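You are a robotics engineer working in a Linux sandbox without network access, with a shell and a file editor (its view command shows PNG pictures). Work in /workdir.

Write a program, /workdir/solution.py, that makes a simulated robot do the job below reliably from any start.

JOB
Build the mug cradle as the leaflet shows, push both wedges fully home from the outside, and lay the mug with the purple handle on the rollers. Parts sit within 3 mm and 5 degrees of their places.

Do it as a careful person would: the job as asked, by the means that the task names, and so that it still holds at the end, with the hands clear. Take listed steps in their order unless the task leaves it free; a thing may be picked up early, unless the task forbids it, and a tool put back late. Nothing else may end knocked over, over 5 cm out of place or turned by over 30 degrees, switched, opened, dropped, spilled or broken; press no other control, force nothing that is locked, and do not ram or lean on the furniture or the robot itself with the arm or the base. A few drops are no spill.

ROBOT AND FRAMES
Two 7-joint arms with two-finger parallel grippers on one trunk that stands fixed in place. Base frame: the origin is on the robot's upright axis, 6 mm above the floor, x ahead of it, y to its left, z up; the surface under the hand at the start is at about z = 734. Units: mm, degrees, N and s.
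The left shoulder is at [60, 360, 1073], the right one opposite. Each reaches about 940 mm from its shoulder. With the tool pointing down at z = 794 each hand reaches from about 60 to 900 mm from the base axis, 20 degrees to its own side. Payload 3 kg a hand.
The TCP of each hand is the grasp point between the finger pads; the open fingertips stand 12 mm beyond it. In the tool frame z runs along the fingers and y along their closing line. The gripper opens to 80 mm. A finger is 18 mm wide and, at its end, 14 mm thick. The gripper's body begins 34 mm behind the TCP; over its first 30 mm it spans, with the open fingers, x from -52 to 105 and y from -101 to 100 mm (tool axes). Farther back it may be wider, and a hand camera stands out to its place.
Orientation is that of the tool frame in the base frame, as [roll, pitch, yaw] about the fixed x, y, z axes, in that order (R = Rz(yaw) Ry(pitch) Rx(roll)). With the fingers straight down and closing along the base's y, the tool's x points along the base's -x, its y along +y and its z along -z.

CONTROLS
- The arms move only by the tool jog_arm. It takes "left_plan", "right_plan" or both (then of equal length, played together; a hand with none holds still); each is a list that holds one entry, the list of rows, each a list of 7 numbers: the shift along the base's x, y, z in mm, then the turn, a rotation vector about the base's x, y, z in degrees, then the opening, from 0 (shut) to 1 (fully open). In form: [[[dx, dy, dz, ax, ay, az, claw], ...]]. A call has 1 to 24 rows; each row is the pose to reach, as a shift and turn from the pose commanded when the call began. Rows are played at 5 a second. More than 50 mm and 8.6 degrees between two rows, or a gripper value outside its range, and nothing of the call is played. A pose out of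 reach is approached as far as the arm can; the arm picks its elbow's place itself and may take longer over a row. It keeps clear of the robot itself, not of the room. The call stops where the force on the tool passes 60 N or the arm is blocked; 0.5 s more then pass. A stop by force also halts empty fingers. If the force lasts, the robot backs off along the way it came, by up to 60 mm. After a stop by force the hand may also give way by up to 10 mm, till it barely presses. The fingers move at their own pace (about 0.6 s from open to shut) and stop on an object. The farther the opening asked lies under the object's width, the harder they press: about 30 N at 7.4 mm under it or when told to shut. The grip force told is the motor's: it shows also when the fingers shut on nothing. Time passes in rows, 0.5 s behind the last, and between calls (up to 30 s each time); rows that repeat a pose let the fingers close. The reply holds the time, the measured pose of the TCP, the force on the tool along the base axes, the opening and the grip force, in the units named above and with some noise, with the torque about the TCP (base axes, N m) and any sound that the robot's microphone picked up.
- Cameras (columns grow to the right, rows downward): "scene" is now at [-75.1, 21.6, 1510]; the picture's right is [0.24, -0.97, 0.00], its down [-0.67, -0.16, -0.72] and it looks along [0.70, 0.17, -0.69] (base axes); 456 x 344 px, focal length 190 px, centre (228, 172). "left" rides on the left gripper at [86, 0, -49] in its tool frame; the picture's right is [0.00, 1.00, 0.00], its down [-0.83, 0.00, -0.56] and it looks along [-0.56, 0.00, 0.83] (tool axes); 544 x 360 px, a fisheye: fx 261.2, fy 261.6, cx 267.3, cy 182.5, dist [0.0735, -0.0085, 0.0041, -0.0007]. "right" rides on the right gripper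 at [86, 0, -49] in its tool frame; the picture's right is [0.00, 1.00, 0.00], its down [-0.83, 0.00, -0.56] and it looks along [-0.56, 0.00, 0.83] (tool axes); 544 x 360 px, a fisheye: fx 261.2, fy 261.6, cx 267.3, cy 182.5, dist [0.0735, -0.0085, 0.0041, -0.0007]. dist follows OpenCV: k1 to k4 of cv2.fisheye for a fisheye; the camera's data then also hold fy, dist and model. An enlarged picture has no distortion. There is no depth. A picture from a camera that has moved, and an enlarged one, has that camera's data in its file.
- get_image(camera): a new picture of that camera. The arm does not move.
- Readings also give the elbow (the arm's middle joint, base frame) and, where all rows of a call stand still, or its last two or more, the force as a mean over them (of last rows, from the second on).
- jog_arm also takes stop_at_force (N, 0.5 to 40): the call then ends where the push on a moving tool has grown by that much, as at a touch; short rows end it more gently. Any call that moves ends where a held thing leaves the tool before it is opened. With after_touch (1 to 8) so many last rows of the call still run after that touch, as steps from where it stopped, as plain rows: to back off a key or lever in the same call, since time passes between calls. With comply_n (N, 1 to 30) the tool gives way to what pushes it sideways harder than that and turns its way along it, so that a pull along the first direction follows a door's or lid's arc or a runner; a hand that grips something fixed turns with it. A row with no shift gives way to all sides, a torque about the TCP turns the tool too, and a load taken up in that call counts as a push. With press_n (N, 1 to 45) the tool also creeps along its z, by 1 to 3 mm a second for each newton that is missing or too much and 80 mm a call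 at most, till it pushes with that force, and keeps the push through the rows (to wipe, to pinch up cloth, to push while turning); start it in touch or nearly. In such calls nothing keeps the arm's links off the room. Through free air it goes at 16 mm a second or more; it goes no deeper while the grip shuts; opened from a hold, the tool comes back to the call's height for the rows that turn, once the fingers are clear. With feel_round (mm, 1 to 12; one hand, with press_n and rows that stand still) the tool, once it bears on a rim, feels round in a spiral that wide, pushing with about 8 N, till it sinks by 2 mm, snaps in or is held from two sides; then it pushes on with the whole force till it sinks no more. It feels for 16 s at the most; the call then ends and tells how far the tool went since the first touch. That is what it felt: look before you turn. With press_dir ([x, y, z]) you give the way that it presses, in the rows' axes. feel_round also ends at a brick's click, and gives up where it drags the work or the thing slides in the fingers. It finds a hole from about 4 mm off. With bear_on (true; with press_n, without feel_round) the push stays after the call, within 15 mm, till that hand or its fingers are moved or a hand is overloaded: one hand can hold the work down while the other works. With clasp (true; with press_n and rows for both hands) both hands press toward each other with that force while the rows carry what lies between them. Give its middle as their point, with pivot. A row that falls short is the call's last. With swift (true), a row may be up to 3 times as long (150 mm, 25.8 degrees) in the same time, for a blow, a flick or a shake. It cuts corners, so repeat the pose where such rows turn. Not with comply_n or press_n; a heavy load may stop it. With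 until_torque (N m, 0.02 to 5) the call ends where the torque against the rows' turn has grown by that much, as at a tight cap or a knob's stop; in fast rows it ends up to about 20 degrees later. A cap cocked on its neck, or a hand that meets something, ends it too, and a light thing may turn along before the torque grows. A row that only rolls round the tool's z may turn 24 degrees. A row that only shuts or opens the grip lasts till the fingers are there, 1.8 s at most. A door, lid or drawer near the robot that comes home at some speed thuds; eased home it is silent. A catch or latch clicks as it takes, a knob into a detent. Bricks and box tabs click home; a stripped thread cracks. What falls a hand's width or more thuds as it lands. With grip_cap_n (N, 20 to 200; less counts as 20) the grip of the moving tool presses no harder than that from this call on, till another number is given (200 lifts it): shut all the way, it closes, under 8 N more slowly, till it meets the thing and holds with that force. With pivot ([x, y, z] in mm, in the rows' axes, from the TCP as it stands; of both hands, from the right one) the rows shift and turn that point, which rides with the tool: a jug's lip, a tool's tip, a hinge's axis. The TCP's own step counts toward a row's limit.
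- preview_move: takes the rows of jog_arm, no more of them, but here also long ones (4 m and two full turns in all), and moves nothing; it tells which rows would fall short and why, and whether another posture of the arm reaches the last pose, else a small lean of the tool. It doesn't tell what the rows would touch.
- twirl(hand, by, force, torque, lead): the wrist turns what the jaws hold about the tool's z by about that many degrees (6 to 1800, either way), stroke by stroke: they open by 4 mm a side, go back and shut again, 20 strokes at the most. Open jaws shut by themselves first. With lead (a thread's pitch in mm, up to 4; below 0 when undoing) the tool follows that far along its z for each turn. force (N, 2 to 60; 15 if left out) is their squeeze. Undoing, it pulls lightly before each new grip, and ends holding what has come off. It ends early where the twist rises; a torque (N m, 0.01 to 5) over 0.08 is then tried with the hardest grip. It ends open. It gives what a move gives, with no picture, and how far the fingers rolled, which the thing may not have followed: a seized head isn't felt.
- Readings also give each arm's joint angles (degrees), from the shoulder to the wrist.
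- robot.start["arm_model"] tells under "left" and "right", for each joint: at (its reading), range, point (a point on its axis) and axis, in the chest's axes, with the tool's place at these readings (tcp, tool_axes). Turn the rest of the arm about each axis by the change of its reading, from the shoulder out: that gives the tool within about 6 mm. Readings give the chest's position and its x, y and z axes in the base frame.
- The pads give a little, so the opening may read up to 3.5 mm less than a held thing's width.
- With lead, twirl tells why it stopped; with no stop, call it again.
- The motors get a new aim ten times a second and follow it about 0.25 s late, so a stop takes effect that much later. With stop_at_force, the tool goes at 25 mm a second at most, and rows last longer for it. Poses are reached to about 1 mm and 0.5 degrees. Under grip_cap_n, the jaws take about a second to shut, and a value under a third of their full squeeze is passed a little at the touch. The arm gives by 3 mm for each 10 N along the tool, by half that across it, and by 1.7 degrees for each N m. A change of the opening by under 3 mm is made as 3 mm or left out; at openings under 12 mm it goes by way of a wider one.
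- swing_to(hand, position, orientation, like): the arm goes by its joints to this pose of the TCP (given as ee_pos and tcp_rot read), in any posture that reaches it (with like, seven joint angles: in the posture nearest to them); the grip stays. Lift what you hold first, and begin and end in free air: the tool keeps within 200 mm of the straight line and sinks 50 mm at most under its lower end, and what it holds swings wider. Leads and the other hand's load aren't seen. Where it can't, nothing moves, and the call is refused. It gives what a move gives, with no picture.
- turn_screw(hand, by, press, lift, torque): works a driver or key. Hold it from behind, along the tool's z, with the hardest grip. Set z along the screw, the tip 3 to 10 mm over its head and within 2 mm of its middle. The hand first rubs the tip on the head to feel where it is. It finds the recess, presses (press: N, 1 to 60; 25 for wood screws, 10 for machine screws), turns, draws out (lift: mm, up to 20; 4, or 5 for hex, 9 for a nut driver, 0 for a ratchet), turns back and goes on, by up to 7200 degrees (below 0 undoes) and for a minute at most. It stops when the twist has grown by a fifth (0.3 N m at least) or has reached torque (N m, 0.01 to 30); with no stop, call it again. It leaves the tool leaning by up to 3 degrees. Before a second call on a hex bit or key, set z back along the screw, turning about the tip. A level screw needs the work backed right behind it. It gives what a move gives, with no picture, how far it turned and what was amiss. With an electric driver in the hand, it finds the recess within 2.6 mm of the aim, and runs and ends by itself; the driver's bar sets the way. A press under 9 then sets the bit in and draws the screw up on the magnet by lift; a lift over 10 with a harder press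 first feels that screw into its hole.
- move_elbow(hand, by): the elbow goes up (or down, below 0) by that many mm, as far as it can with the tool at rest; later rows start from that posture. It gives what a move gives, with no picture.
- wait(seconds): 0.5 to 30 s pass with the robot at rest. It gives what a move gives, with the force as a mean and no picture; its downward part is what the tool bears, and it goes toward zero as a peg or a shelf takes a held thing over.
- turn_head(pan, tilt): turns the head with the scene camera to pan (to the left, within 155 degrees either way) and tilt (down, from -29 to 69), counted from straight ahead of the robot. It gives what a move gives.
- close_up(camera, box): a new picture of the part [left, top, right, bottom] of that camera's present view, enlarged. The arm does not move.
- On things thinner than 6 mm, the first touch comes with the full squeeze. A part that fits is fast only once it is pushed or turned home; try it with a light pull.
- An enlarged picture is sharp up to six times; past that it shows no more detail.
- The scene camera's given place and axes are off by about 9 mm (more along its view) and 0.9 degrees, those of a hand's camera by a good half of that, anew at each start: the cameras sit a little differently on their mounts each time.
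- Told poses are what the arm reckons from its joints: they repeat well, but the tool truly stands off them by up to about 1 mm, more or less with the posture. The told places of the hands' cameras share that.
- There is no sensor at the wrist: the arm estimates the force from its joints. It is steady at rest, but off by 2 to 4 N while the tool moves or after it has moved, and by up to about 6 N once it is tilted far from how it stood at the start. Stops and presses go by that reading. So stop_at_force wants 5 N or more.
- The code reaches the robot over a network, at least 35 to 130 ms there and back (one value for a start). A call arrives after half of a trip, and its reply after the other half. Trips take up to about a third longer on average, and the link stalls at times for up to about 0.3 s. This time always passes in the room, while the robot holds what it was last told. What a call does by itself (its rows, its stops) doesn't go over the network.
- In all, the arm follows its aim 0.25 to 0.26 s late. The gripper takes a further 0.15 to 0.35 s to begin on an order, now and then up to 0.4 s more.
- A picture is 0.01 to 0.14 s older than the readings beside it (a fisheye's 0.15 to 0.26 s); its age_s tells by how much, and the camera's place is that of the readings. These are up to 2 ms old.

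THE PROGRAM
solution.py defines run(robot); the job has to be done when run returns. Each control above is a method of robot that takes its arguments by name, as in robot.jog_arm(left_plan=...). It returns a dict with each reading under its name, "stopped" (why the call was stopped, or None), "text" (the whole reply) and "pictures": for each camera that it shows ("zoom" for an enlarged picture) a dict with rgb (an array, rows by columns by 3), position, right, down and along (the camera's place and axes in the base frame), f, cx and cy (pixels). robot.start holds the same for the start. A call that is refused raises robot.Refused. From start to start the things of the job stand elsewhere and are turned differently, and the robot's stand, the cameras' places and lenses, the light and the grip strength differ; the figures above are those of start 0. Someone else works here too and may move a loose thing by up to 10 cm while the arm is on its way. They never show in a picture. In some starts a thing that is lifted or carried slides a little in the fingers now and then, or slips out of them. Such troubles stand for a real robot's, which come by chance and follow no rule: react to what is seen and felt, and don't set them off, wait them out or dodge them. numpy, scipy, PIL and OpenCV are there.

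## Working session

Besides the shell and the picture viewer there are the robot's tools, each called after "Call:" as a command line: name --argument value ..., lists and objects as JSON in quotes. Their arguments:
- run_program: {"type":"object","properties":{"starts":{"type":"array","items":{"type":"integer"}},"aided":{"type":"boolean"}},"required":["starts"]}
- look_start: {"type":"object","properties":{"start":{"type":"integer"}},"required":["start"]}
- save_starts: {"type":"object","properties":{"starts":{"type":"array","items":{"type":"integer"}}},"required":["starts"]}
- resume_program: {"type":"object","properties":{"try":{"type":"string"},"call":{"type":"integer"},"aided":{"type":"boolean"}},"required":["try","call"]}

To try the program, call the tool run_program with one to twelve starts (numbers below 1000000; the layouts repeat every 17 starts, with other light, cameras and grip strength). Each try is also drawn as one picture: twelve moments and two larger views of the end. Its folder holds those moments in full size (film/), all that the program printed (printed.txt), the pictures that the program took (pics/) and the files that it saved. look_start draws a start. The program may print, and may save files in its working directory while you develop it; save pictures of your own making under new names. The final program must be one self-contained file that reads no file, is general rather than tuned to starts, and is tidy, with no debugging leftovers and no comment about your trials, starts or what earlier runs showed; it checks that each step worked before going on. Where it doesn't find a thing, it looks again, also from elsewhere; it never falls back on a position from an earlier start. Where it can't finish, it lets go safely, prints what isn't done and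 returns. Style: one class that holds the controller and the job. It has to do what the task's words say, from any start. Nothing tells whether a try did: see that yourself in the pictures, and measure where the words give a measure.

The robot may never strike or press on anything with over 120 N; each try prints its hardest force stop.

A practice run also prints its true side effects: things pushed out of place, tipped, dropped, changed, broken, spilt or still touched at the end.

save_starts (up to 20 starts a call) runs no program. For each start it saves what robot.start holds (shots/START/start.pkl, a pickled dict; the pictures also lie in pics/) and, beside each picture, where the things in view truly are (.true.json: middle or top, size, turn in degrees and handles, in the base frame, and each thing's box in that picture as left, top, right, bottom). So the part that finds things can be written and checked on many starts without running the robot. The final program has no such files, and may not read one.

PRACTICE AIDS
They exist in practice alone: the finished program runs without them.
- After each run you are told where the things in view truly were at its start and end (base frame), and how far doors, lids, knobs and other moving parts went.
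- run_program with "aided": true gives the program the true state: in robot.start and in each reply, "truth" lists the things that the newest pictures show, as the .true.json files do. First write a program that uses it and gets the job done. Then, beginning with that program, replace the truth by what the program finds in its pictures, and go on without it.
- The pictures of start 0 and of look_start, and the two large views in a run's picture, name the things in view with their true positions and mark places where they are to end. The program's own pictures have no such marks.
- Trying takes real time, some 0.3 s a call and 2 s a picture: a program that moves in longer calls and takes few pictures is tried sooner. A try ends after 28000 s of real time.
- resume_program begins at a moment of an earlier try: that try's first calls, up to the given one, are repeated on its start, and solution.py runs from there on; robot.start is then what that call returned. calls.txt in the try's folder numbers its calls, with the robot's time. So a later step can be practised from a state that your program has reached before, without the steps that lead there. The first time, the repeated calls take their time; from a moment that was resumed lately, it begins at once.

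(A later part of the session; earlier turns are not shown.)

```bash
cd /workdir && cat src/a_*.py src/b_*.py src/c_*.py
```

```text
from contextlib import suppress
from itertools import takewhile
from types import SimpleNamespace

import cv2
import numpy as np
from scipy.spatial.transform import Rotation

TABLE_LEVEL = 734.0  # roughly; the true level is measured
WORK_AREA = (440, 1000), (-560, 620)  # limits in x and y of what the arms can work on
HOVER = 55.0  # how far from a part the hand takes its last look at it
SLACK_TO_TAKE, SLACK_TO_LEAVE = 14.0, 8.0  # how much wider than a part the fingers open
TIPPING_GAP = 2.5  # how far the mug is lifted while it is tipped over
DETOUR = 4.0  # what the planner charges for laying a part down on its way
DEAD_END = 20.0  # for a place from which it will have to be laid down once more
REGRIP = 3.0  # and for changing the grip on the handle of the lying mug

# ---------------------------------------------------------------- frames (mm, degrees)

X, Y, Z = np.eye(3)


def shift(x=0.0, y=0.0, z=0.0):
    frame = np.eye(4)
    frame[:3, 3] = x, y, z
    return frame


def turn(x=0.0, y=0.0, z=0.0):
    """The frame turned by this rotation vector."""
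    frame = np.eye(4)
    frame[:3, :3] = cv2.Rodrigues(np.radians([float(x), y, z]))[0]
    return frame


def frame_of(x, y, z, origin=(0, 0, 0)):
    frame = np.eye(4)
    frame[:3] = np.column_stack([x, y, z, origin])
    return frame


def inverse(frame):
    return frame_of(*frame[:3, :3], -frame[:3, 3] @ frame[:3, :3])


def apply(frame, points):
    return np.asarray(points, float) @ frame[:3, :3].T + frame[:3, 3]


def turn_of(frame):
    return Rotation.from_matrix(frame[:3, :3]).as_rotvec(degrees=True)


def offset(a, b):
    """Shift and turn that lead from frame a to frame b, in the axes of a."""
    step = inverse(a) @ b
    return np.r_[step[:3, 3], turn_of(step)]


def is_near(a, b):
    return norm(offset(a, b)[:3]) < 3 and norm(offset(a, b)[3:]) < 1.5


def displaced(frame, step):
    return frame @ shift(*step[:3]) @ turn(*step[3:6])


def norm(v):
    return np.linalg.norm(v, axis=-1)


def unit(v):
    return v / (norm(v)[..., None] + 1e-12)


def heading(v):
    return np.degrees(np.arctan2(v[1], v[0]))


def angle(a, b):
    return np.degrees(np.arccos(np.clip(unit(a) @ unit(b), -1, 1)))


def grid(*axes):
    return np.stack(np.meshgrid(*axes, indexing="ij"), -1).reshape(-1, len(axes)).astype(float)


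def span(half, step):
    """Evenly spaced numbers from -half to half, zero among them."""
    return np.linspace(-half, half, 2 * int(np.ceil(half / step)) + 1)


# ---------------------------------------------------------------- shapes

WOOD, RED, GREEN, PURPLE, BLACK, WHITE = range(6)


def loft(rings, hole=False):
    """Edges (with the normals of their two faces) and triangles of a skin over rings."""
    rings = np.array(rings, float)
    ends = [unit(np.cross(r, np.roll(r, -1, 0)).sum(0)) for r in (rings[0], rings[-1])]
    a, b = rings[:-1], rings[1:]
    a2, b2, rings2 = (np.roll(r, -1, 1) for r in (a, b, rings))
    sides = unit(np.cross(b2 - a, b - a2))
    caps = [np.broadcast_to(n, rings[:1].shape) for n in (-ends[0], ends[1])]
    hubs = [np.broadcast_to(r.mean(0), rings[:1].shape) for r in (rings[0], rings[-1])]
    triangles = np.concatenate([np.stack(t, 2).reshape(-1, 3, 3) for t in (
        (a, a2, b2), (a, b2, b), (hubs[0], rings2[:1], rings[:1]), (hubs[1], rings[-1:], rings2[-1:]))])
    outward = np.sign(np.linalg.det(triangles).sum())
    sides = sides * outward * (-1 if hole else 1)
    strips = np.concatenate([caps[0] * outward, sides, caps[1] * outward])
    facing = np.concatenate([sides, sides, strips[:1], strips[-1:]]).reshape(-1, 3)
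    spanned = np.cross(triangles[:, 1] - triangles[:, 0], triangles[:, 2] - triangles[:, 0])
    edges = np.concatenate([np.stack(e, 2).reshape(-1, 4, 3) for e in (
        (rings, rings2, strips[:-1], strips[1:]), (a, b, sides, np.roll(sides, 1, 1)))])
    count = np.sign((spanned * facing).sum(1)) * outward * (-1 if hole else 1)
    return SimpleNamespace(edges=edges, colours=np.full(len(edges), WOOD), triangles=triangles, facing=facing,
                           count=count)


def painted(shape, colours):
    shape.colours[:] = colours
    return shape


def joined(*shapes):
    return SimpleNamespace(**{key: np.concatenate([vars(s)[key] for s in shapes]) for key in vars(shapes[0])})


def placed(shape, frame):
    edges = np.concatenate([apply(frame, shape.edges[:, :2]), shape.edges[:, 2:] @ frame[:3, :3].T], 1)
    return copy_of(shape, edges=edges, triangles=apply(frame, shape.triangles), facing=shape.facing @ frame[:3, :3].T)


def slab(outline, low, high, hole=False):
    """An outline in x and y, drawn out along z."""
    return loft([[(x, y, z) for x, y in outline] for z in (low, high)], hole)


def plate(outline, low, high, hole=False):
    """An outline in x and z, drawn out along y."""
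    return loft([[(x, y, z) for x, z in outline] for y in (low, high)], hole)


def rectangle(x0, x1, y0, y1):
    return [(x0, y0), (x1, y0), (x1, y1), (x0, y1)]


def circle(corners):
    angles = np.linspace(0, 2 * np.pi, corners, endpoint=False)
    return np.c_[np.cos(angles), np.sin(angles)]


def box(x0, x1, y0, y1, z0, z1):
    return slab(rectangle(x0, x1, y0, y1), z0, z1)


def cloud(shape, spacing):
    """Points all over a shape's skin, about `spacing` apart."""
    points = [np.linspace(a, b, int(norm(b - a) / spacing) + 2) for a, b in shape.edges[:, :2]]
    for corners in shape.triangles:
        steps = np.linspace(0, 1, int(1.5 * norm(corners - np.roll(corners, 1, 0)).max() / spacing) + 2)
        shares = grid(steps, steps)
        points.append(corners[0] + shares[shares.sum(1) <= 1] @ (corners[1:] - corners[0]))
    points = np.concatenate(points)
    return points[np.unique(np.round(points / spacing), axis=0, return_index=True)[1]]


# The kit at its nominal size; the size of the kit at hand is measured as one common scale.
# Base: origin in the middle of its top, x toward the back.  Cheek: origin in the middle of its tab,
# level with its shoulders, the post toward -x.  Roller: along x.  Hand rest: origin under its middle,
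# long side along y.  Wedge: origin under the front of its head, tip toward x.  Mug: handle toward x.
BOARD_THICK, BASE_HEIGHT, SLOT_X, SLOT_Y = 12.0, 19.2, 12.2, 62.6
CHEEK_HALF, TAB_HALF, TAB_DEPTH, POST_X, POST_TOP, LEDGE = 4.35, 43.9, 13.9, -69.35, 107.0, 79.55
NOTCH_X, NOTCH_FLOOR, CHEEK_BACK, EYELET_Z = 27.35, 13.0, 28.8, 93.6
ROLLER_RADIUS, ROLLER_HALF, AXLE_RADIUS, AXLE_HALF = 11.7, 55.2, 3.9, 74.0
REST_THICK, TONGUE, WEDGE_HEAD = 8.7, 8.05, 13.5
MUG_RADIUS, MUG_HEIGHT = 40.1, 94.2
HANDLE_PATH = [(44, 17.4), (50, 16.1), (56, 15.5), (61.4, 16.5), (66.5, 19.3), (72, 24.8), (76, 32), (77.5, 40),
               (77.2, 48), (75.3, 57.5), (71.9, 66.2), (68.9, 71.2), (65.1, 75.2), (59, 78.9), (52, 80.1), (45, 78.8)]


def base_shape():
    slots = [slab(rectangle(SLOT_X - 44.45, SLOT_X + 44.45, y - 4.75, y + 4.75), -BASE_HEIGHT, 0, hole=True)
             for y in (SLOT_Y, -SLOT_Y)]
    return joined(box(-80.5, 80.5, -102.5, 102.5, -BASE_HEIGHT, 0), *slots)


def cheek_shape():
    def mirrored(middle, half):
        return [(middle + x, z) for x, z in half] + [(middle - x, z) for x, z in half[::-1]]
    notch = [(6.75, CHEEK_BACK), (4.55, 23.6), (4.55, NOTCH_FLOOR)]
    post = [(14.6, LEDGE), (10.7, LEDGE), (10.7, 104.2), (8.25, POST_TOP)]
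    tab = [(-TAB_HALF, 0), (-TAB_HALF, 2 - TAB_DEPTH), (1.5 - TAB_HALF, -TAB_DEPTH)]
    profile = [(POST_X - 14.6, 0), *mirrored(0, tab), (54.5, 0), (54.5, CHEEK_BACK), *mirrored(NOTCH_X, notch),
               *mirrored(-NOTCH_X, notch), (POST_X + 18.5, CHEEK_BACK), (POST_X + 14.6, CHEEK_BACK + 4),
               *mirrored(POST_X, post)]
    eyelet = rectangle(POST_X - 4.8, POST_X + 4.8, EYELET_Z - 4.9, EYELET_Z + 4.9)
    return joined(plate(profile, -CHEEK_HALF, CHEEK_HALF), plate(eyelet, -CHEEK_HALF, CHEEK_HALF, hole=True))


def rod_shape(radius, half):
    return painted(loft([np.c_[np.full(32, x), circle(32) * radius] for x in (-half, half)]), BLACK)


def rest_shape():
    holes = [slab(rectangle(-11.4, 11.4, y - 5.15, y + 5.15), 0, REST_THICK, hole=True) for y in (SLOT_Y, -SLOT_Y)]
    return joined(box(-20.5, 20.5, -109.25, 109.25, 0, REST_THICK), *holes,
                  painted(box(-18.2, 18.2, -38.8, 38.8, REST_THICK, 13.9), GREEN))


def wedge_shape():
    return painted(plate([(-13.5, 0), (22.6, 0), (23.4, 1.5), (23.4, 6.35), (20.5, TONGUE), (0, TONGUE), (0, 20.2),
                          (-13.5, 20.2)], -TONGUE / 2, TONGUE / 2), RED)


def mug_shape():
    r, h = MUG_RADIUS, MUG_HEIGHT
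    profile = [(r - 5.5, 0), (r - 1.7, 1.7), (r, 5.5), (r, h - 2.2), (r - 0.65, h - 0.65), (r - 2, h),
               (r - 3.1, h - 0.65), (r - 3.75, h - 2.2), (r - 3.75, 14), (r - 5.5, 9.5), (r - 10, 8)]
    body = loft([np.c_[circle(36) * radius, np.full(36, z)] for radius, z in profile])
    path, section = np.array(HANDLE_PATH), circle(12) * [4.2, 6.5]
    handle = loft([np.c_[x + section[:, 0] * dz, section[:, 1], z - section[:, 0] * dx]
                   for (x, z), (dx, dz) in zip(path, unit(np.gradient(path, axis=0)))])
    on_lip = body.edges[:, :2, 2].min(1) > h - 3
    return joined(painted(body, np.where(on_lip, PURPLE, WHITE)), painted(handle, PURPLE))


def finger_shape(side):
    """A finger in the tool's axes, from its gripping face."""
    return loft([[(x, side * y, z) for x, y in rectangle(-half, half, 0, thick)]
                 for z, half, thick in ((12, 8.75, 14), (-6, 8.75, 15), (-20, 10.5, 24), (-34, 10.5, 26))])


def hand_shape():
    """The gripper's body, its camera, the box opposite and the flange."""
    return joined(box(-20, 20, -101, 101, -105, -34), box(75, 107, -13, 13, -77, -45),
                  box(20, 90, -8, 8, -110, -77), box(-52, -20, -16, 16, -82, -45), slab(circle(12) * 46, -260, -100))


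def pad_shape(side):
    """The outline of a finger's pad as its hand's camera sees it, from the pad's gripping face."""
    lines = np.array([[(8.75, 9.9, -5), (8.75, 9.98, 7.5)], [(8.75, 1.5, 9.5), (8.75, 9, 9.5)],
                      [(-8.75, 1.5, -5.93), (-8.75, 8, -6.09)], [(-7, 8.95, -6), (6, 8.85, -6)],
                      [(-8.75, 0.56, -5.5), (-8.75, 0.45, 0)]]) * [1, side, 1]
    pad = box(-7, 7, 2 * side, 7 * side, -4, 6)
    pad.edges, pad.colours = np.array([[*line, X, -X] for line in lines]), np.full(len(lines), BLACK)
    return pad


def make_thing(name, shape, scale=1.0, solid=None, **traits):
    """A thing with what it takes to search for it; its pose is None as long as it is not found.
    `shape` is what the cameras look for, `solid` what the hands keep clear of."""
    corners = shape.edges[:, 0]
    middle = (corners.min(0) + corners.max(0)) / 2
    radius = norm(corners - middle).max()
    return copy_of(SimpleNamespace(
        name=name, shape=shape, solid=solid or shape, cloud=cloud(solid or shape, radius / 9), scale=scale,
        middle=middle, radius=radius, pose=None, anchor=None, holder=None, seat=None, leeway=np.full(6, 10.0),
        stances=[turn()], yaws=np.arange(0, 360, 6), colour=WOOD, colour_height=15, spread=45, grain=3.0,
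        least_score=0.6, heavy=False, regrips=[[False]], last_seen=None), **traits)


def copy_of(thing, **changes):
    return SimpleNamespace(**{**vars(thing), **changes})


def world_cloud(thing, pose):
    return apply(pose, thing.cloud * thing.scale)


def centre(thing, pose):
    return apply(pose, thing.middle * thing.scale)


def resting(thing, stance):
    """The pose in which the thing, turned into a stance, rests with its middle over the origin."""
    x, y, _ = centre(thing, stance)
    return shift(-x, -y, -apply(stance, thing.solid.edges[:, 0] * thing.scale)[:, 2].min()) @ stance


# ---------------------------------------------------------------- pictures

def make_view(picture, camera):
    """A picture with its camera: `told` is the place given, `camera.error` corrects it."""
    axes = np.column_stack([picture[key] for key in ("right", "down", "along")])
    told = frame_of(*Rotation.from_matrix(axes).as_matrix().T, picture["position"])
    rgb = cv2.GaussianBlur(np.asarray(picture["rgb"], np.float32), (0, 0), 0.8)
    contrast = rgb @ np.float32([[0.3, 0.8, 0.4], [0.5, -0.8, 0.4], [0.2, 0, -0.8]])
    return SimpleNamespace(
        camera=camera, told=told, rgb=rgb, contrast=contrast, size=np.array(rgb.shape[1::-1]),
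        focal=np.array([picture["f"], picture.get("fy", picture["f"])]),
        centre=np.array([picture["cx"], picture["cy"]]) - 0.5, bend=picture.get("dist"),
        error=np.zeros(6), tools={}, screens=[], explained=np.zeros((0, 2)), charts={})


def eye(view):
    return displaced(view.told, view.camera.error + view.error)


def project(view, points):
    local = apply(inverse(eye(view)), points)
    if view.bend is None:
        return local[..., :2] / np.maximum(local[..., 2:], 1.0) * view.focal + view.centre
    theta = np.arctan2(norm(local[..., :2]), local[..., 2])
    radius = theta * np.polyval([*view.bend[::-1], 1.0], theta ** 2)
    return unit(local[..., :2]) * radius[..., None] * view.focal + view.centre


def within(view, pixels, border=3):
    return ((pixels > border) & (pixels < view.size - 1 - border)).all(-1)


def read_at(image, pixels):
    """The image at pixels of the shape (rows, columns, 2)."""
    parts = [cv2.remap(image, np.float32(pixels[i:i + 30000]), None, cv2.INTER_LINEAR,
                       borderMode=cv2.BORDER_REPLICATE) for i in range(0, len(pixels), 30000)]
    return np.concatenate(parts)


def place_in(view, thing):
    """Where a thing was when the picture was taken; a held thing's pose counts from its tool."""
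    return view.tools[thing.holder] @ thing.pose if thing.holder else thing.pose


def screens_for(view, thing, others):
    return [(o.shape, place_in(view, o), o.scale) for o in others if o is not thing] + view.screens


def hidden(origin, points, screens):
    """Which points lie behind any of the screens (shape, pose, scale), seen from origin."""
    behind = np.zeros(len(points), bool)
    for shape, pose, scale in screens:
        start = apply(inverse(pose), origin) / scale
        lines = apply(inverse(pose), points) / scale - start
        corners = shape.triangles - start
        with np.errstate(divide="ignore", invalid="ignore"):
            spans = np.array([corners.min((0, 1)), corners.max((0, 1))])[:, None] / lines
        near = np.flatnonzero(~behind & (spans.min(0).max(1) < np.minimum(spans.max(0).min(1), 1)))
        front = (corners[:, 0] * shape.facing).sum(1) < 0
        corners, count = corners[front], shape.count[front]
        solid = np.abs(np.linalg.det(corners)) > 1e-3
        if len(near) and solid.any():
            parts = np.float32(np.linalg.inv(corners[solid]).transpose(0, 2, 1)) @ np.float32(lines[near].T)
            hit = (parts.min(1) >= 0) & (parts.sum(1) > 1 + 0.8 / norm(lines[near]))
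            behind[near] = count[solid] @ hit > 0
    return behind


def outline(view, shape, pose, scale, screens, spacing=6.0):
< truncated lines 351-358 >
...   keep = np.flatnonzero(rim | ((faces.min(0) > 0.08) & ((first * second).sum(1) < 0.6)))
    ends = project(view, apply(pose, shape.edges[keep, :2] * scale))
    lengths = np.minimum(norm(ends[:, 1] - ends[:, 0]), 1200.0) + 1e-9
    marks = np.arange(spacing / 2, lengths.sum(), spacing)
    which = np.searchsorted(np.cumsum(lengths), marks)
    share = ((np.cumsum(lengths)[which] - marks) / lengths[which])[:, None]
    which = keep[which]
    points = start[which] * share + end[which] * (1 - share)
    world = apply(pose, points * scale)
    seen = within(view, project(view, world)) & ((world - origin) @ eye(view)[:3, 2] > 20)
    seen[seen] = ~hidden(origin, world[seen], [(shape, pose, scale), *screens])
    which, points, world = which[seen], points[seen], world[seen]
    pixels = project(view, world)
    along = unit(project(view, world + unit(end - start)[which] @ pose[:3, :3].T * 0.2) - pixels)
    off = project(view, world + (first + second)[which] @ pose[:3, :3].T * 0.2) - pixels
    normals = along[:, ::-1] * [1, -1]
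    normals *= np.where((normals * off).sum(1) < 0, -1, 1)[:, None]
    return points, normals, rim[which], shape.colours[which]


def edges_near(view, pixels, normals, reach):
    """The strongest edges along each normal: how far off they lie, and their strengths."""
    steps = np.arange(-reach - 2, reach + 3)
    lines = pixels[:, None] + normals[:, None] * steps[:, None]
    beside = (normals[:, ::-1] * [1, -1])[:, None]
    profile = sum(read_at(view.contrast, lines + beside * k) for k in (-2, 0, 2)) / 3
    slope = norm(profile[:, 2:] - profile[:, :-2]) / 2
    before, middle, after = slope[:, :-2], slope[:, 1:-1], slope[:, 2:]
    strength = np.where((middle > before) & (middle >= after) & (middle > 2.0), middle, 0)
    where = steps[2:-2] + 0.5 * (after - before) / np.maximum(2 * middle - before - after, 1e-6)
    best = np.argsort(-strength, axis=1)[:, :4]
    return np.take_along_axis(where, best, 1), np.take_along_axis(strength, best, 1)


def match_edges(view, thing, others, reach):
    """Pairs a thing's outline with the edges of a picture up to `reach` mm from it."""
    pose = place_in(view, thing)
    points, normals, rim, _ = outline(view, thing.shape, pose, thing.scale, screens_for(view, thing, others))
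    if len(points) < 5:
        return None
    world = apply(pose, points * thing.scale)
    pixels = project(view, world)
    grain = np.median(apply(inverse(eye(view)), world)[:, 2]) / view.focal[0]
    where, strength = edges_near(view, pixels, normals, int(np.clip(reach / grain, 3, 60)))
    return SimpleNamespace(view=view, thing=thing, points=points, normals=normals, rim=rim, pixels=pixels,
                           where=where, strength=strength, grain=grain, width=max(reach / grain / 2, 1.2))


def misfit(match):
    """For each outline point: pixels to its likeliest edge, the trust in that, and the point itself."""
    world = apply(place_in(match.view, match.thing), match.points * match.thing.scale)
    gaps = match.where - ((project(match.view, world) - match.pixels) * match.normals).sum(1)[:, None]
    trust = match.strength / (match.strength + 8.0) / (1 + (gaps / match.width) ** 2) ** 2
    pick = np.arange(len(gaps)), trust.argmax(1)
    return gaps[pick], trust[pick], world


def fit(views, things, others=(), reaches=(5, 3, 1.5, 0.8, 0.5), calibrate=False, rescale=False):
    """Moves the things until their outlines lie on the edges in the views.

    Each thing is held to its anchor, or else to its pose, by its `leeway` (mm and degrees). The cameras'
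    mounting errors and the lying things' scale can be fitted along. Sets each thing's `support`,
    the share of its rim that lies on an edge, and `evidence`, the number of such points.
    """
    cameras = list({id(v.camera): v.camera for v in views}.values()) if calibrate else []
    blocks = {id(item): slice(6 * i, 6 * i + 6) for i, item in enumerate([*things, *views, *cameras])}
    firmness = np.concatenate([*(t.leeway for t in things), *(v.camera.shake for v in views),
                               *(c.leeway for c in cameras), [0.05 if rescale else 1e-7]]) ** -2.0
    anchors, size = [t.pose if t.anchor is None else t.anchor for t in things], len(firmness)
    everything = list({id(t): t for t in [*things, *others]}.values())
    for view in views:
        view.error = np.zeros(6)
    for reach in reaches:
        matches = [m for v in views for t in things if (m := match_edges(v, t, everything, reach))]
        for _ in range(4):
            drift = np.concatenate([*(offset(a, t.pose) for a, t in zip(anchors, things)),
                                    *(item.error for item in [*views, *cameras]), [0]])
            matrix, pull = np.diag(firmness), -firmness * drift
            for m in matches:
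                gaps, trust, world = misfit(m)
                pixels = project(m.view, world)
                slope = np.column_stack([((project(m.view, world + 0.01 * axis) - pixels) * m.normals).sum(1)
                                         for axis in (X, Y, Z)]) * 100
                rows = np.zeros((len(gaps), size))
                for item, frame, sign in ((m.thing, place_in(m.view, m.thing), 1), (m.view, eye(m.view), -1),
                                          (m.view.camera, eye(m.view), -1)):
                    if id(item) in blocks:
                        twist = np.radians(np.cross(world - frame[:3, 3], slope))
                        rows[:, blocks[id(item)]] = sign * np.c_[slope @ frame[:3, :3], twist @ frame[:3, :3]]
                if not m.thing.holder:
                    rows[:, -1] = ((world - m.thing.pose[:3, 3]) * slope).sum(1)
                weighted = rows.T * trust / (1.0 + 0.25 * m.width ** 2)
                matrix += weighted @ rows
                pull += weighted @ gaps
            step = np.linalg.solve(matrix, pull)
            for thing in things:
                thing.pose = displaced(thing.pose, step[blocks[id(thing)]])
                thing.scale *= 1 if thing.holder else 1 + step[-1]
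            for item in [*views, *cameras]:
                item.error = item.error + step[blocks[id(item)]]
    for thing in things:
        hits = [np.zeros(0, bool)]
        for m in matches:
            if m.thing is thing:
                gaps, trust, _ = misfit(m)
                hits.append(((np.abs(gaps) < max(1.3, 0.45 / m.grain)) & (trust > 0.02))[m.rim])
        thing.evidence = int(np.concatenate(hits).sum())
        thing.support = thing.evidence / max(len(np.concatenate(hits)), 1)


def ramp(values, zero, one):
    return np.clip((values - zero) / (one - zero), 0, 1)


def likeness(rgb):
    """How much each pixel looks like WOOD, RED, GREEN, PURPLE, BLACK and WHITE."""
    red, blue = (np.log((rgb[..., channel] + 4) / (rgb[..., 1] + 4)) for channel in (0, 2))
    light = rgb.max(-1) / np.float32(np.percentile(rgb[::3, ::3].max(-1), 85) + 1)
    grey = ramp(np.hypot(red, blue), 0.55, 0.35)
    is_red = ramp(red - 0.7 * np.abs(blue), 0.25, 0.42)
    return [ramp(0.6 * red - blue, 0.1, 0.3) * ramp(red, -0.2, -0.08) * (1 - is_red), is_red,
            ramp(red + blue, -0.3, -0.45) * ramp(red, -0.1, -0.2), ramp(blue, 0.25, 0.5) * ramp(red, -0.05, 0.12),
            ramp(light, 0.56, 0.3) * grey, ramp(light, 0.35, 0.55) * grey]


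def rim_charts(view, shrink, colours):
    """By colour and by direction of the normal: how much each pixel looks like the rim of a thing."""
    rgb, contrast = (cv2.resize(image, None, fx=shrink, fy=shrink, interpolation=cv2.INTER_AREA)
                     for image in (view.rgb, view.contrast))
    looks = likeness(rgb)
    across, down = (cv2.Sobel(contrast, -1, dx, 1 - dx, scale=1 / 8) for dx in (1, 0))
    pixels = np.indices(rgb.shape[1::-1], np.float32).T.copy()
    charts = np.full((len(looks), 16, rgb.shape[0] + 2, rgb.shape[1] + 2), 0.25, np.float32)
    for k, (x, y) in enumerate(np.float32(circle(16))):
        slope = norm(across * x + down * y)
        edge = cv2.GaussianBlur(np.maximum(slope - norm(down * x - across * y), 0) / (slope + 3), (3, 3), 0)
        for colour in colours:
            inner, outer = (read_at(looks[colour], pixels + np.array([x, y]) * step) for step in (-1.3, 1.3))
            charts[colour, k, 1:-1, 1:-1] = inner * (0.1 + 0.55 * edge + 0.35 * (1 - outer))
    columns, rows = np.int32((view.explained[:, None] + 0.5) * shrink + 1 + circle(4) * 0.7).reshape(-1, 2).T
    charts[:, :, rows, columns] = np.minimum(charts[:, :, rows, columns], 0.3)
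    return charts


def explain(view, things):
    """Marks the outlines of known things, so that a search does not take them for something else."""
    for thing in things:
        pose = place_in(view, thing)
        points = outline(view, thing.shape, pose, thing.scale, screens_for(view, thing, things), 3.0)[0]
        view.explained = np.concatenate([view.explained, project(view, apply(pose, points * thing.scale))])


def agreement(view, thing, poses, shifts, grain, screens=()):
    """How well (0 to 1) the picture, seen at `grain` mm, shows the thing in each pose after each shift."""
    middle = centre(thing, poses[0])
    pixel = norm(middle - eye(view)[:3, 3]) / view.focal[0]
    shrink = min(1.0, 1.25 ** round(np.log(pixel / grain) / np.log(1.25)))
    key = shrink, frozenset(thing.shape.colours)
    if key not in view.charts:
        view.charts[key] = rim_charts(view, *key)
    charts = view.charts[key]
    probes = np.array([0 * X, X, Y, Z]) * 20
    blend = np.float32([1 - shifts.sum(1) / 20, *shifts.T / 20])
    places = np.float32((project(view, middle + shifts).T[:, None] + 0.5) * shrink + 1).copy()
    height, width = charts.shape[2:]
    last = np.float32([width - 1, height - 1])[:, None, None]
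    scores = np.full((len(poses), len(shifts)), 0.25, np.float32)
    for score, pose in zip(scores, poses):
        points, normals, rim, colours = outline(view, thing.shape, pose, thing.scale, screens, thing.radius / 8 / pixel)
        if rim.sum() >= 8:
            world = apply(pose, points[rim] * thing.scale)
            around = (project(view, world + probes[:, None]) - project(view, middle + probes)[:, None]) * shrink
            column, row = np.int32(np.clip(np.float32(around.T) @ blend + places, 0, last))
            chart = colours[rim] * 16 + np.int32(np.round(heading(normals[rim].T) / 22.5)) % 16
            score[:] = charts.take((np.int32(chart[:, None]) * height + row) * width + column).mean(0)
    return scores


def patches(views, thing, ground, others, count):
    """Places where the views show a patch of the thing's colour and about its size, apart from the others."""
    xs, ys = (np.arange(*limits, 4.0) for limits in WORK_AREA)
    points = grid(xs, ys, [thing.colour_height])
    points[:, 2] += height_at(ground.fine, points)
    amount, weight = np.zeros(len(points)), np.full(len(points), 0.3)
    for view in views:
        pixels = project(view, points)
        seen = within(view, pixels) & ~hidden(eye(view)[:3, 3], points, view.screens)
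        looks = likeness(view.rgb)[thing.colour]
        for other in others:
            if thing.colour in other.shape.colours:
                rim = cv2.convexHull(np.int32(project(view, world_cloud(other, place_in(view, other)))))
                cv2.polylines(cv2.fillConvexPoly(looks, rim, 0), [rim], True, 0, 4)
        amount += read_at(looks, pixels[:, None])[:, 0] * seen
        weight += seen
    chart = (amount / weight).reshape(len(xs), len(ys))
    near, far = (cv2.GaussianBlur(chart, (0, 0), thing.radius * share / 4).ravel() for share in (0.25, 0.8))
    bare = (points[:, 2] < points[:, 2].min() + 1) & bool(others)
    off_board = cv2.distanceTransform(np.uint8(bare).reshape(chart.shape), cv2.DIST_L2, 3).ravel() * 4
    amount, found = (near - 0.7 * far) / (1 + (off_board / 80) ** 2), []
    least = max(0.25 * amount.max(), 0.01)
    while len(found) < count and amount.max() > least:
        found.append(points[amount.argmax()])
        amount[norm(points[:, :2] - found[-1][:2]) < thing.spread + 12] = 0
    return found


def guesses(views, thing, spot, levels, count):
    """Copies of the thing in its likeliest poses round a spot, resting on any of the levels."""
    reach = span(thing.spread, thing.grain)
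    poses = [shift(*spot[:2], levels[0]) @ turn(z=yaw) @ rest
             for rest in (resting(thing, stance) for stance in thing.stances) for yaw in thing.yaws]
    return likeliest(views, thing, poses, grid(reach, reach, np.subtract(levels, levels[0])), count)


def likeliest(views, thing, poses, shifts, count):
    scores = np.mean([agreement(view, thing, poses, shifts, thing.grain) for view in views], 0)
    return [copy_of(thing, pose=shift(*shifts[scores[i].argmax()]) @ poses[i], score=scores[i].max())
            for i in np.argsort(-scores.max(1))[:count]]


def tilted_guess(views, guess):
    """The likeliest of the tilts and depths that would make a guess look much the same in the first view."""
    middle, aside = centre(guess, guess.pose), span(guess.grain, guess.grain)
    poses = [shift(*middle) @ turn(*tilt) @ shift(*-middle) @ guess.pose
             for tilt in grid(span(30, 10), span(30, 10), span(5, 5))]
    depths = np.outer(np.arange(-4, 13) * guess.grain, unit(eye(views[0])[:3, 3] - middle))
    return likeliest(views, guess, poses, (depths[:, None] + grid(aside, aside, [0])).reshape(-1, 3), 1)[0]


def search(views, thing, spot, ground, others):
    """A copy of the thing in the pose round a spot that the views bear out best. The first is from above."""
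    def fitted(guess):
        fit(views, [guess], others, (2 * thing.grain, 3, 1.5, 0.8, 0.5))
        judge(views, guess, others)
        if any(norm(centre(guess, guess.pose) - twin) < 8 for twin in twins):
            guess.score = 0
        return guess

    twins = [centre(other, other.pose) for other in others if other.name == thing.name and not other.holder]
    for view in views:
        explain(view, [other for other in others if thing.colour in other.shape.colours])
    around = height_at(ground.fine, spot + grid(*[span(thing.radius + thing.spread / 2, 3)] * 2, [0]))
    levels = [level for level, count in zip(*np.unique(np.round(around), return_counts=True))
              if count > len(around) / 12]
    found = [fitted(guess) for guess in guesses(views, thing, spot, [*levels, *np.add(levels, 5)], 8)]
    if max(guess.support for guess in found) < 0.85:
        found += [fitted(tilted_guess(views, guess)) for guess in guesses(views[:1], thing, spot, levels, 6)]
    return fitted(max(found, key=lambda guess: guess.score))


def judge(views, thing, others):
    """Sets the thing's `score`: how well its edges and its colour bear out its pose."""
    looks = [agreement(view, thing, [place_in(view, thing)], np.zeros((1, 3)), thing.grain / 2,
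                       screens_for(view, thing, others)).item() for view in views]
    thing.score = (thing.support + np.mean(looks)) / 2
```

```bash
cd /workdir && cat src/d_*.py src/e_*.py
```

```text
# ---------------------------------------------------------------- the arms

SIDE = {"left": 1, "right": -1}
OTHER = {"left": "right", "right": "left"}
DOWN = frame_of(-X, Y, -Z)
HAND, FINGERS = hand_shape(), {side: finger_shape(side) for side in (1, -1)}
HAND_CLOUD, FINGER_CLOUD = cloud(HAND, 14), cloud(FINGERS[1], 5)
WRIST_CLOUD = np.concatenate([np.c_[circle(24) * np.sin(a), np.full(24, -np.cos(a))] * 85 for a in (0.2, 0.6, 1, 1.4)])
HAND_BALLS = [(0, 70, -70, 52), (0, -70, -70, 52), (0, 0, -70, 60), (0, 35, -10, 32), (0, -35, -10, 32),
              (88, 0, -68, 36), (0, 0, -140, 60), (0, 0, -215, 65), (0, 0, -270, 55)]  # x, y, z, radius
PARK_POSTURE = [-17, -27, 0, 150, 0, 57, -50]
CHART_CORNER, CHART_CELL = np.array([240.0, -750.0]), 1.5


def tool_pose(point, yaw=0.0, tilt=0.0, roll=0.0):
    """The tool pointing down, its camera toward -x; `tilt` swings the fingertips toward x."""
    return shift(*point) @ turn(z=yaw) @ turn(y=-tilt) @ turn(x=roll) @ DOWN


def shoulder(hand):
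    return np.array([60.0, 360.0 * SIDE[hand], 1073.0])


def wrapped(hand, twist):
    """A twist against the line from the shoulder, counted the way round that the last joint can turn."""
    return SIDE[hand] * ((SIDE[hand] * twist + 225) % 360 - 225)


def wrist(hand, poses):
    """For tool poses: where the wrist is when it trails toward the shoulder, and the last joint's twist."""
    flange = poses[..., :3, 3] - 207 * poses[..., :3, 2]
    aside = unit(np.einsum("...ij,...i->...j", poses[..., :3, :2], shoulder(hand) - flange))
    twist = wrapped(hand, np.degrees(np.arctan2(aside[..., 1], aside[..., 0])))
    return flange + 88 * np.einsum("...ij,...j->...i", poses[..., :3, :2], aside), twist


def hand_screens(pose, opening):
    return [(HAND, pose, 1.0)] + [(FINGERS[side], pose @ shift(y=side * opening / 2), 1.0) for side in FINGERS]


def strain(hand, poses):
    """How awkward tool poses are for an arm; infinite where it cannot take them."""
    place, twist = wrist(hand, poses)
    arm, twist = place - shoulder(hand), SIDE[hand] * twist
    lean = np.degrees(np.arccos(np.clip(-poses[..., 2, 2], -1, 1)))
    forearm = 12 + 2.75 * np.sqrt(np.maximum(719 - norm(arm), 0))
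    bend = np.degrees(np.arccos((unit(arm) * poses[..., :3, 2]).sum(-1).clip(-1, 1))) - forearm
    able = (norm(arm) < 716) & (lean < 62) & (bend > -15) & (twist > 0.6 * lean - 190) & (twist < 105 - 0.2 * lean)
    stretch = np.interp(norm(arm), [690, 709, 716], [0, 1, 5])
    return np.where(able, (lean / 45) ** 2 + ((twist + 40) / 130) ** 2 + stretch, np.inf)


def route(hand, begin, end, pace):
    """Poses up to `pace` mm apart that lead straight to `end`, turning the way round that the wrist can."""
    def terms(pose):
        swing = unit(np.cross(-Z, pose[:3, 2])) * angle(-Z, pose[:3, 2])
        bearing = heading(pose[:3, 3] - shoulder(hand))
        return np.r_[pose[:3, 3], swing, bearing + wrapped(hand, heading(-(turn(*-swing) @ pose)[:3, 0]) - bearing)]
    way = terms(end) - terms(begin)
    count = int(max(norm(way[:3]) / pace, (norm(way[3:6]) + abs(way[6])) / 8)) + 1
    return [shift(*t[:3]) @ turn(*t[3:6]) @ turn(z=t[6]) @ DOWN
            for t in np.linspace(terms(begin), terms(end), count + 1)[1:]]


def arm_gap(hand, poses, other_poses):
    """The least room between a hand with its forearm and the other hand with its, over all these poses."""
    def balls(arm, tools):
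        tools = np.array(tools)
        joint = wrist(arm, tools)[0]
        back = unit(shoulder(arm) + 250 * Z - joint)
        middles = [tools[:, :3] @ [*ball[:3], 1] for ball in HAND_BALLS] + [joint + back * d for d in (0, 110, 220)]
        return np.concatenate(middles), np.repeat([ball[3] for ball in HAND_BALLS] + [105, 105, 85], len(tools))
    (first, first_radii), (second, second_radii) = balls(hand, poses), balls(OTHER[hand], other_poses)
    return (norm(first[:, None] - second) - first_radii[:, None] - second_radii).min()


def ground_of(things, table):
    """Height charts of the things on the table: `fine` with 2 mm of room round them, `wide` with 10 mm."""
    chart = np.full((640, 1000), table, np.float32)
    faces = [face for t in things
             for face in apply(t.pose, t.solid.triangles[t.solid.facing @ t.pose[2, :3] > 0.1] * t.scale)]
    for face in sorted(faces, key=lambda corners: corners[:, 2].max()):
        corners = np.int32((face[:, 1::-1] - CHART_CORNER[::-1]) / CHART_CELL * 16)
        cv2.fillConvexPoly(chart, corners, max(table, float(face[:, 2].max())), shift=4)
    return SimpleNamespace(fine=cv2.dilate(chart, cv2.getStructuringElement(cv2.MORPH_CROSS, (3, 3))),
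                           wide=cv2.dilate(chart, cv2.getStructuringElement(cv2.MORPH_ELLIPSE, (13, 13))))


def height_at(chart, points):
    cells = np.int32((points[:, :2] - CHART_CORNER) / CHART_CELL + 0.5)
    return chart.take(np.ravel_multi_index(cells.T, chart.shape, mode="clip"))


def above(chart, points):
    return (points[:, 2] - height_at(chart, points)).min()


def finger_cloud(pose, opening):
    finger = FINGER_CLOUD + [0, opening / 2, 0]
    return apply(pose, np.concatenate([finger, finger * [1, -1, 1]]))


def headroom(ground, hand, pose, opening):
    """How far a hand may sink from a pose before it comes too near to anything."""
    return min(above(ground.fine, finger_cloud(pose, opening)) - 0.4,
               above(ground.wide, np.concatenate([apply(pose, HAND_CLOUD), WRIST_CLOUD + wrist(hand, pose)[0]])) - 3.5)


# ---------------------------------------------------------------- the kit

def pinches(point, across, toward, width, depth, swings, cost=0.0):
    """Grips that close along `across` on a point of a thing. The fingers come along `toward`, swung about
    their closing line by each of `swings`, and their foremost corner goes `depth` past the point."""
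    grips = []
    for swing, way in grid(swings, [1, -1]):
        sine, cosine = np.sin(np.radians(abs(swing))), np.cos(np.radians(swing))
        inset = np.interp(abs(swing), [0, 30], [8.75, min(0.7 * depth, 8.75)])
        on_pad = np.array([(inset - 8.75) * np.sign(swing) * way, 0, 12 - (depth - inset * sine) / cosine])
        axes = frame_of(np.cross(across * way, toward), across * way, toward)
        grips.append(SimpleNamespace(pose=shift(*point) @ turn(*across * swing) @ axes @ shift(*-on_pad),
                                     width=width, cost=cost + (swing / 45) ** 2))
    return grips


def lowest_point(part, grip):
    """How low the open fingers go to take a part with a grip."""
    return finger_cloud(part.pose @ grip.pose, grip.width + SLACK_TO_TAKE)[:, 2].min()


def make_base():
    return make_thing("base", base_shape(), yaws=span(42, 3), spread=48, grain=4.0,
                      leeway=np.array([20, 20, 20, 0.05, 0.05, 5]))


def make_rack(k):
    """The slotted block with both cheeks standing in it."""
    block, places = box(-58.5, 58.5, -48.75, 48.75, 0, 16), [(0.7, y, 17.9) for y in (29, -29)]
    cheeks = [placed(cheek_shape(), shift(*place)) for place in places]
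    return make_thing("slotted block", joined(block, *cheeks), k, solid=block, places=np.array(places) * k,
                      yaws=span(40, 4), colour_height=35, spread=60, leeway=np.array([10, 10, 1, 0.3, 0.3, 5]))


def make_cheek(k):
    grips = pinches([POST_X * k, 0, 97 * k], Y, -Z, 2 * CHEEK_HALF * k, 13, span(45, 15))
    for side in (1, -1):
        grips += pinches([POST_X * k, 0, 58 * k], X, side * Y, 29.2 * k, 3, [-50, -40, -26, 0, 26, 40, 50], 2)
    return make_thing("cheek", cheek_shape(), k, grips=grips, stances=[turn(x=lean) for lean in span(90, 30)],
                      lays=[(turn(), 0), (turn(x=90), 1), (turn(x=-90), 1)], spread=120, grain=4.0)


def make_roller(k):
    shape = joined(rod_shape(ROLLER_RADIUS, ROLLER_HALF), painted(rod_shape(AXLE_RADIUS, AXLE_HALF), WHITE))
    grips = [grip for along, roll in grid(span(30, 10), span(12, 12)) for grip in pinches(
        [along, 0, 0], apply(turn(x=roll), Y), apply(turn(x=roll), -Z), 2 * ROLLER_RADIUS * k,
        5.5 - 0.12 * abs(roll), [*span(45, 15), 8, -8], (along / 30) ** 2 + abs(roll) / 6)]
    return make_thing("roller", shape, k, grips=grips, lays=[(turn(), 0)], yaws=np.arange(-90, 90, 6),
                      colour=BLACK, spread=33)


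def make_rest(k):
    grips = [grip for along in (*span(25, 25), 45, -45, 85, -85) for grip in pinches(
        [0, along, REST_THICK / 2 * k], X, -Z, 41 * k, 2.5, span(20, 10), abs(along) / 25)]
    return make_thing("hand rest", rest_shape(), k, grips=grips, lays=[(turn(), 0)], yaws=np.arange(-90, 90, 3),
                      stances=[turn(x=lean) for lean in (0, 20, -20)], colour=GREEN,
                      spread=30)


def make_wedge(k):
    grips = [grip for x, cost in ((-7.5, 0), (-12.5, 0.2), (-15.5, 1)) for grip in pinches(
        [x * k, 0, 14 * k], Y, -Z, TONGUE * k, 6.5, span(30, 15), cost)]
    for side in (1, -1):
        grips += pinches([-6.75 * k, 0, 18.5 * k], X, side * Y, 13.5 * k, 2.6,
                         -side * np.array([0, 20, 26, 33, 40, 45, 50]), 1)
        grips += pinches([-6.75 * k, 2.5 * side, 15 * k], X, -Z, 13.5 * k, 4.5, span(30, 15), 1.5)
    leans = [turn(y=y) @ turn(x=x) for x in (0, 90, -90) for y in (0, 28, -28)]
    return make_thing("wedge", wedge_shape(), k, grips=grips, yaws=np.arange(0, 360, 15),
                      stances=leans + [turn(x=x) for x in (60, -60, 120, -120)] + [turn(y=-90), turn(y=150)],
                      lays=[(turn(x=lean), (lean / 10) ** 2) for lean in span(18, 6)], colour=RED,
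                      colour_height=5, spread=12, grain=1.5, least_score=0.73,
                      leeway=np.array([10, 10, 10, 20, 20, 20.0]))


def make_mug(k):
    rim = [grip for out in circle(12)[2:-1] for grip in pinches(
        [*out * 38.2 * k, 84 * k], np.r_[out, 0], -Z, 5, 12, span(45, 15))]
    handle = [grip for lean in span(24, 8) for grip in pinches(
        [76.5 * k, 0, 45 * k], apply(turn(z=lean), Y), apply(turn(z=lean), -X), 13 * k, 15,
        [20, 0, -20, -35, -45, -55], 0.5 + (lean / 16) ** 2)]
    closing = [0] * len(rim) + [grip.pose[1, 1] for grip in handle]
    return make_thing("mug", mug_shape(), k, grips=rim + handle, regrips=np.outer(closing, closing) > 0,
                      lays=[(turn(), 0)], yaws=np.arange(0, 360, 10),
                      stances=[turn(), *(turn(x=roll) @ turn(y=-90) for roll in (115, -115))],
                      colour=PURPLE, colour_height=70, spread=54, heavy=True)


def tipping(part, pose, goal):
    """The poses in which a heavy part tips over on the spot, just clear of what it stood on,
    until the side is up that is up in the goal."""
    up = pose[:3, :3] @ goal[2, :3]
    if not part.heavy or angle(up, Z) < 30:
        return []
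    spot = shift(*centre(part, pose)[:2], world_cloud(part, pose)[:, 2].min() + TIPPING_GAP)
    return [spot @ resting(part, turn(*unit(np.cross(up, Z)) * share * angle(up, Z)) @ pose)
            for share in np.linspace(0, 1, 19)]


def is_borne(ground, part, pose):
    """Whether there is level ground under the middle of a part that has been tipped over."""
    under = height_at(ground.fine, centre(part, pose) + np.c_[circle(12) * 20, np.zeros(12)])
    return world_cloud(part, pose)[:, 2].min() - under.min() < TIPPING_GAP + 2
```

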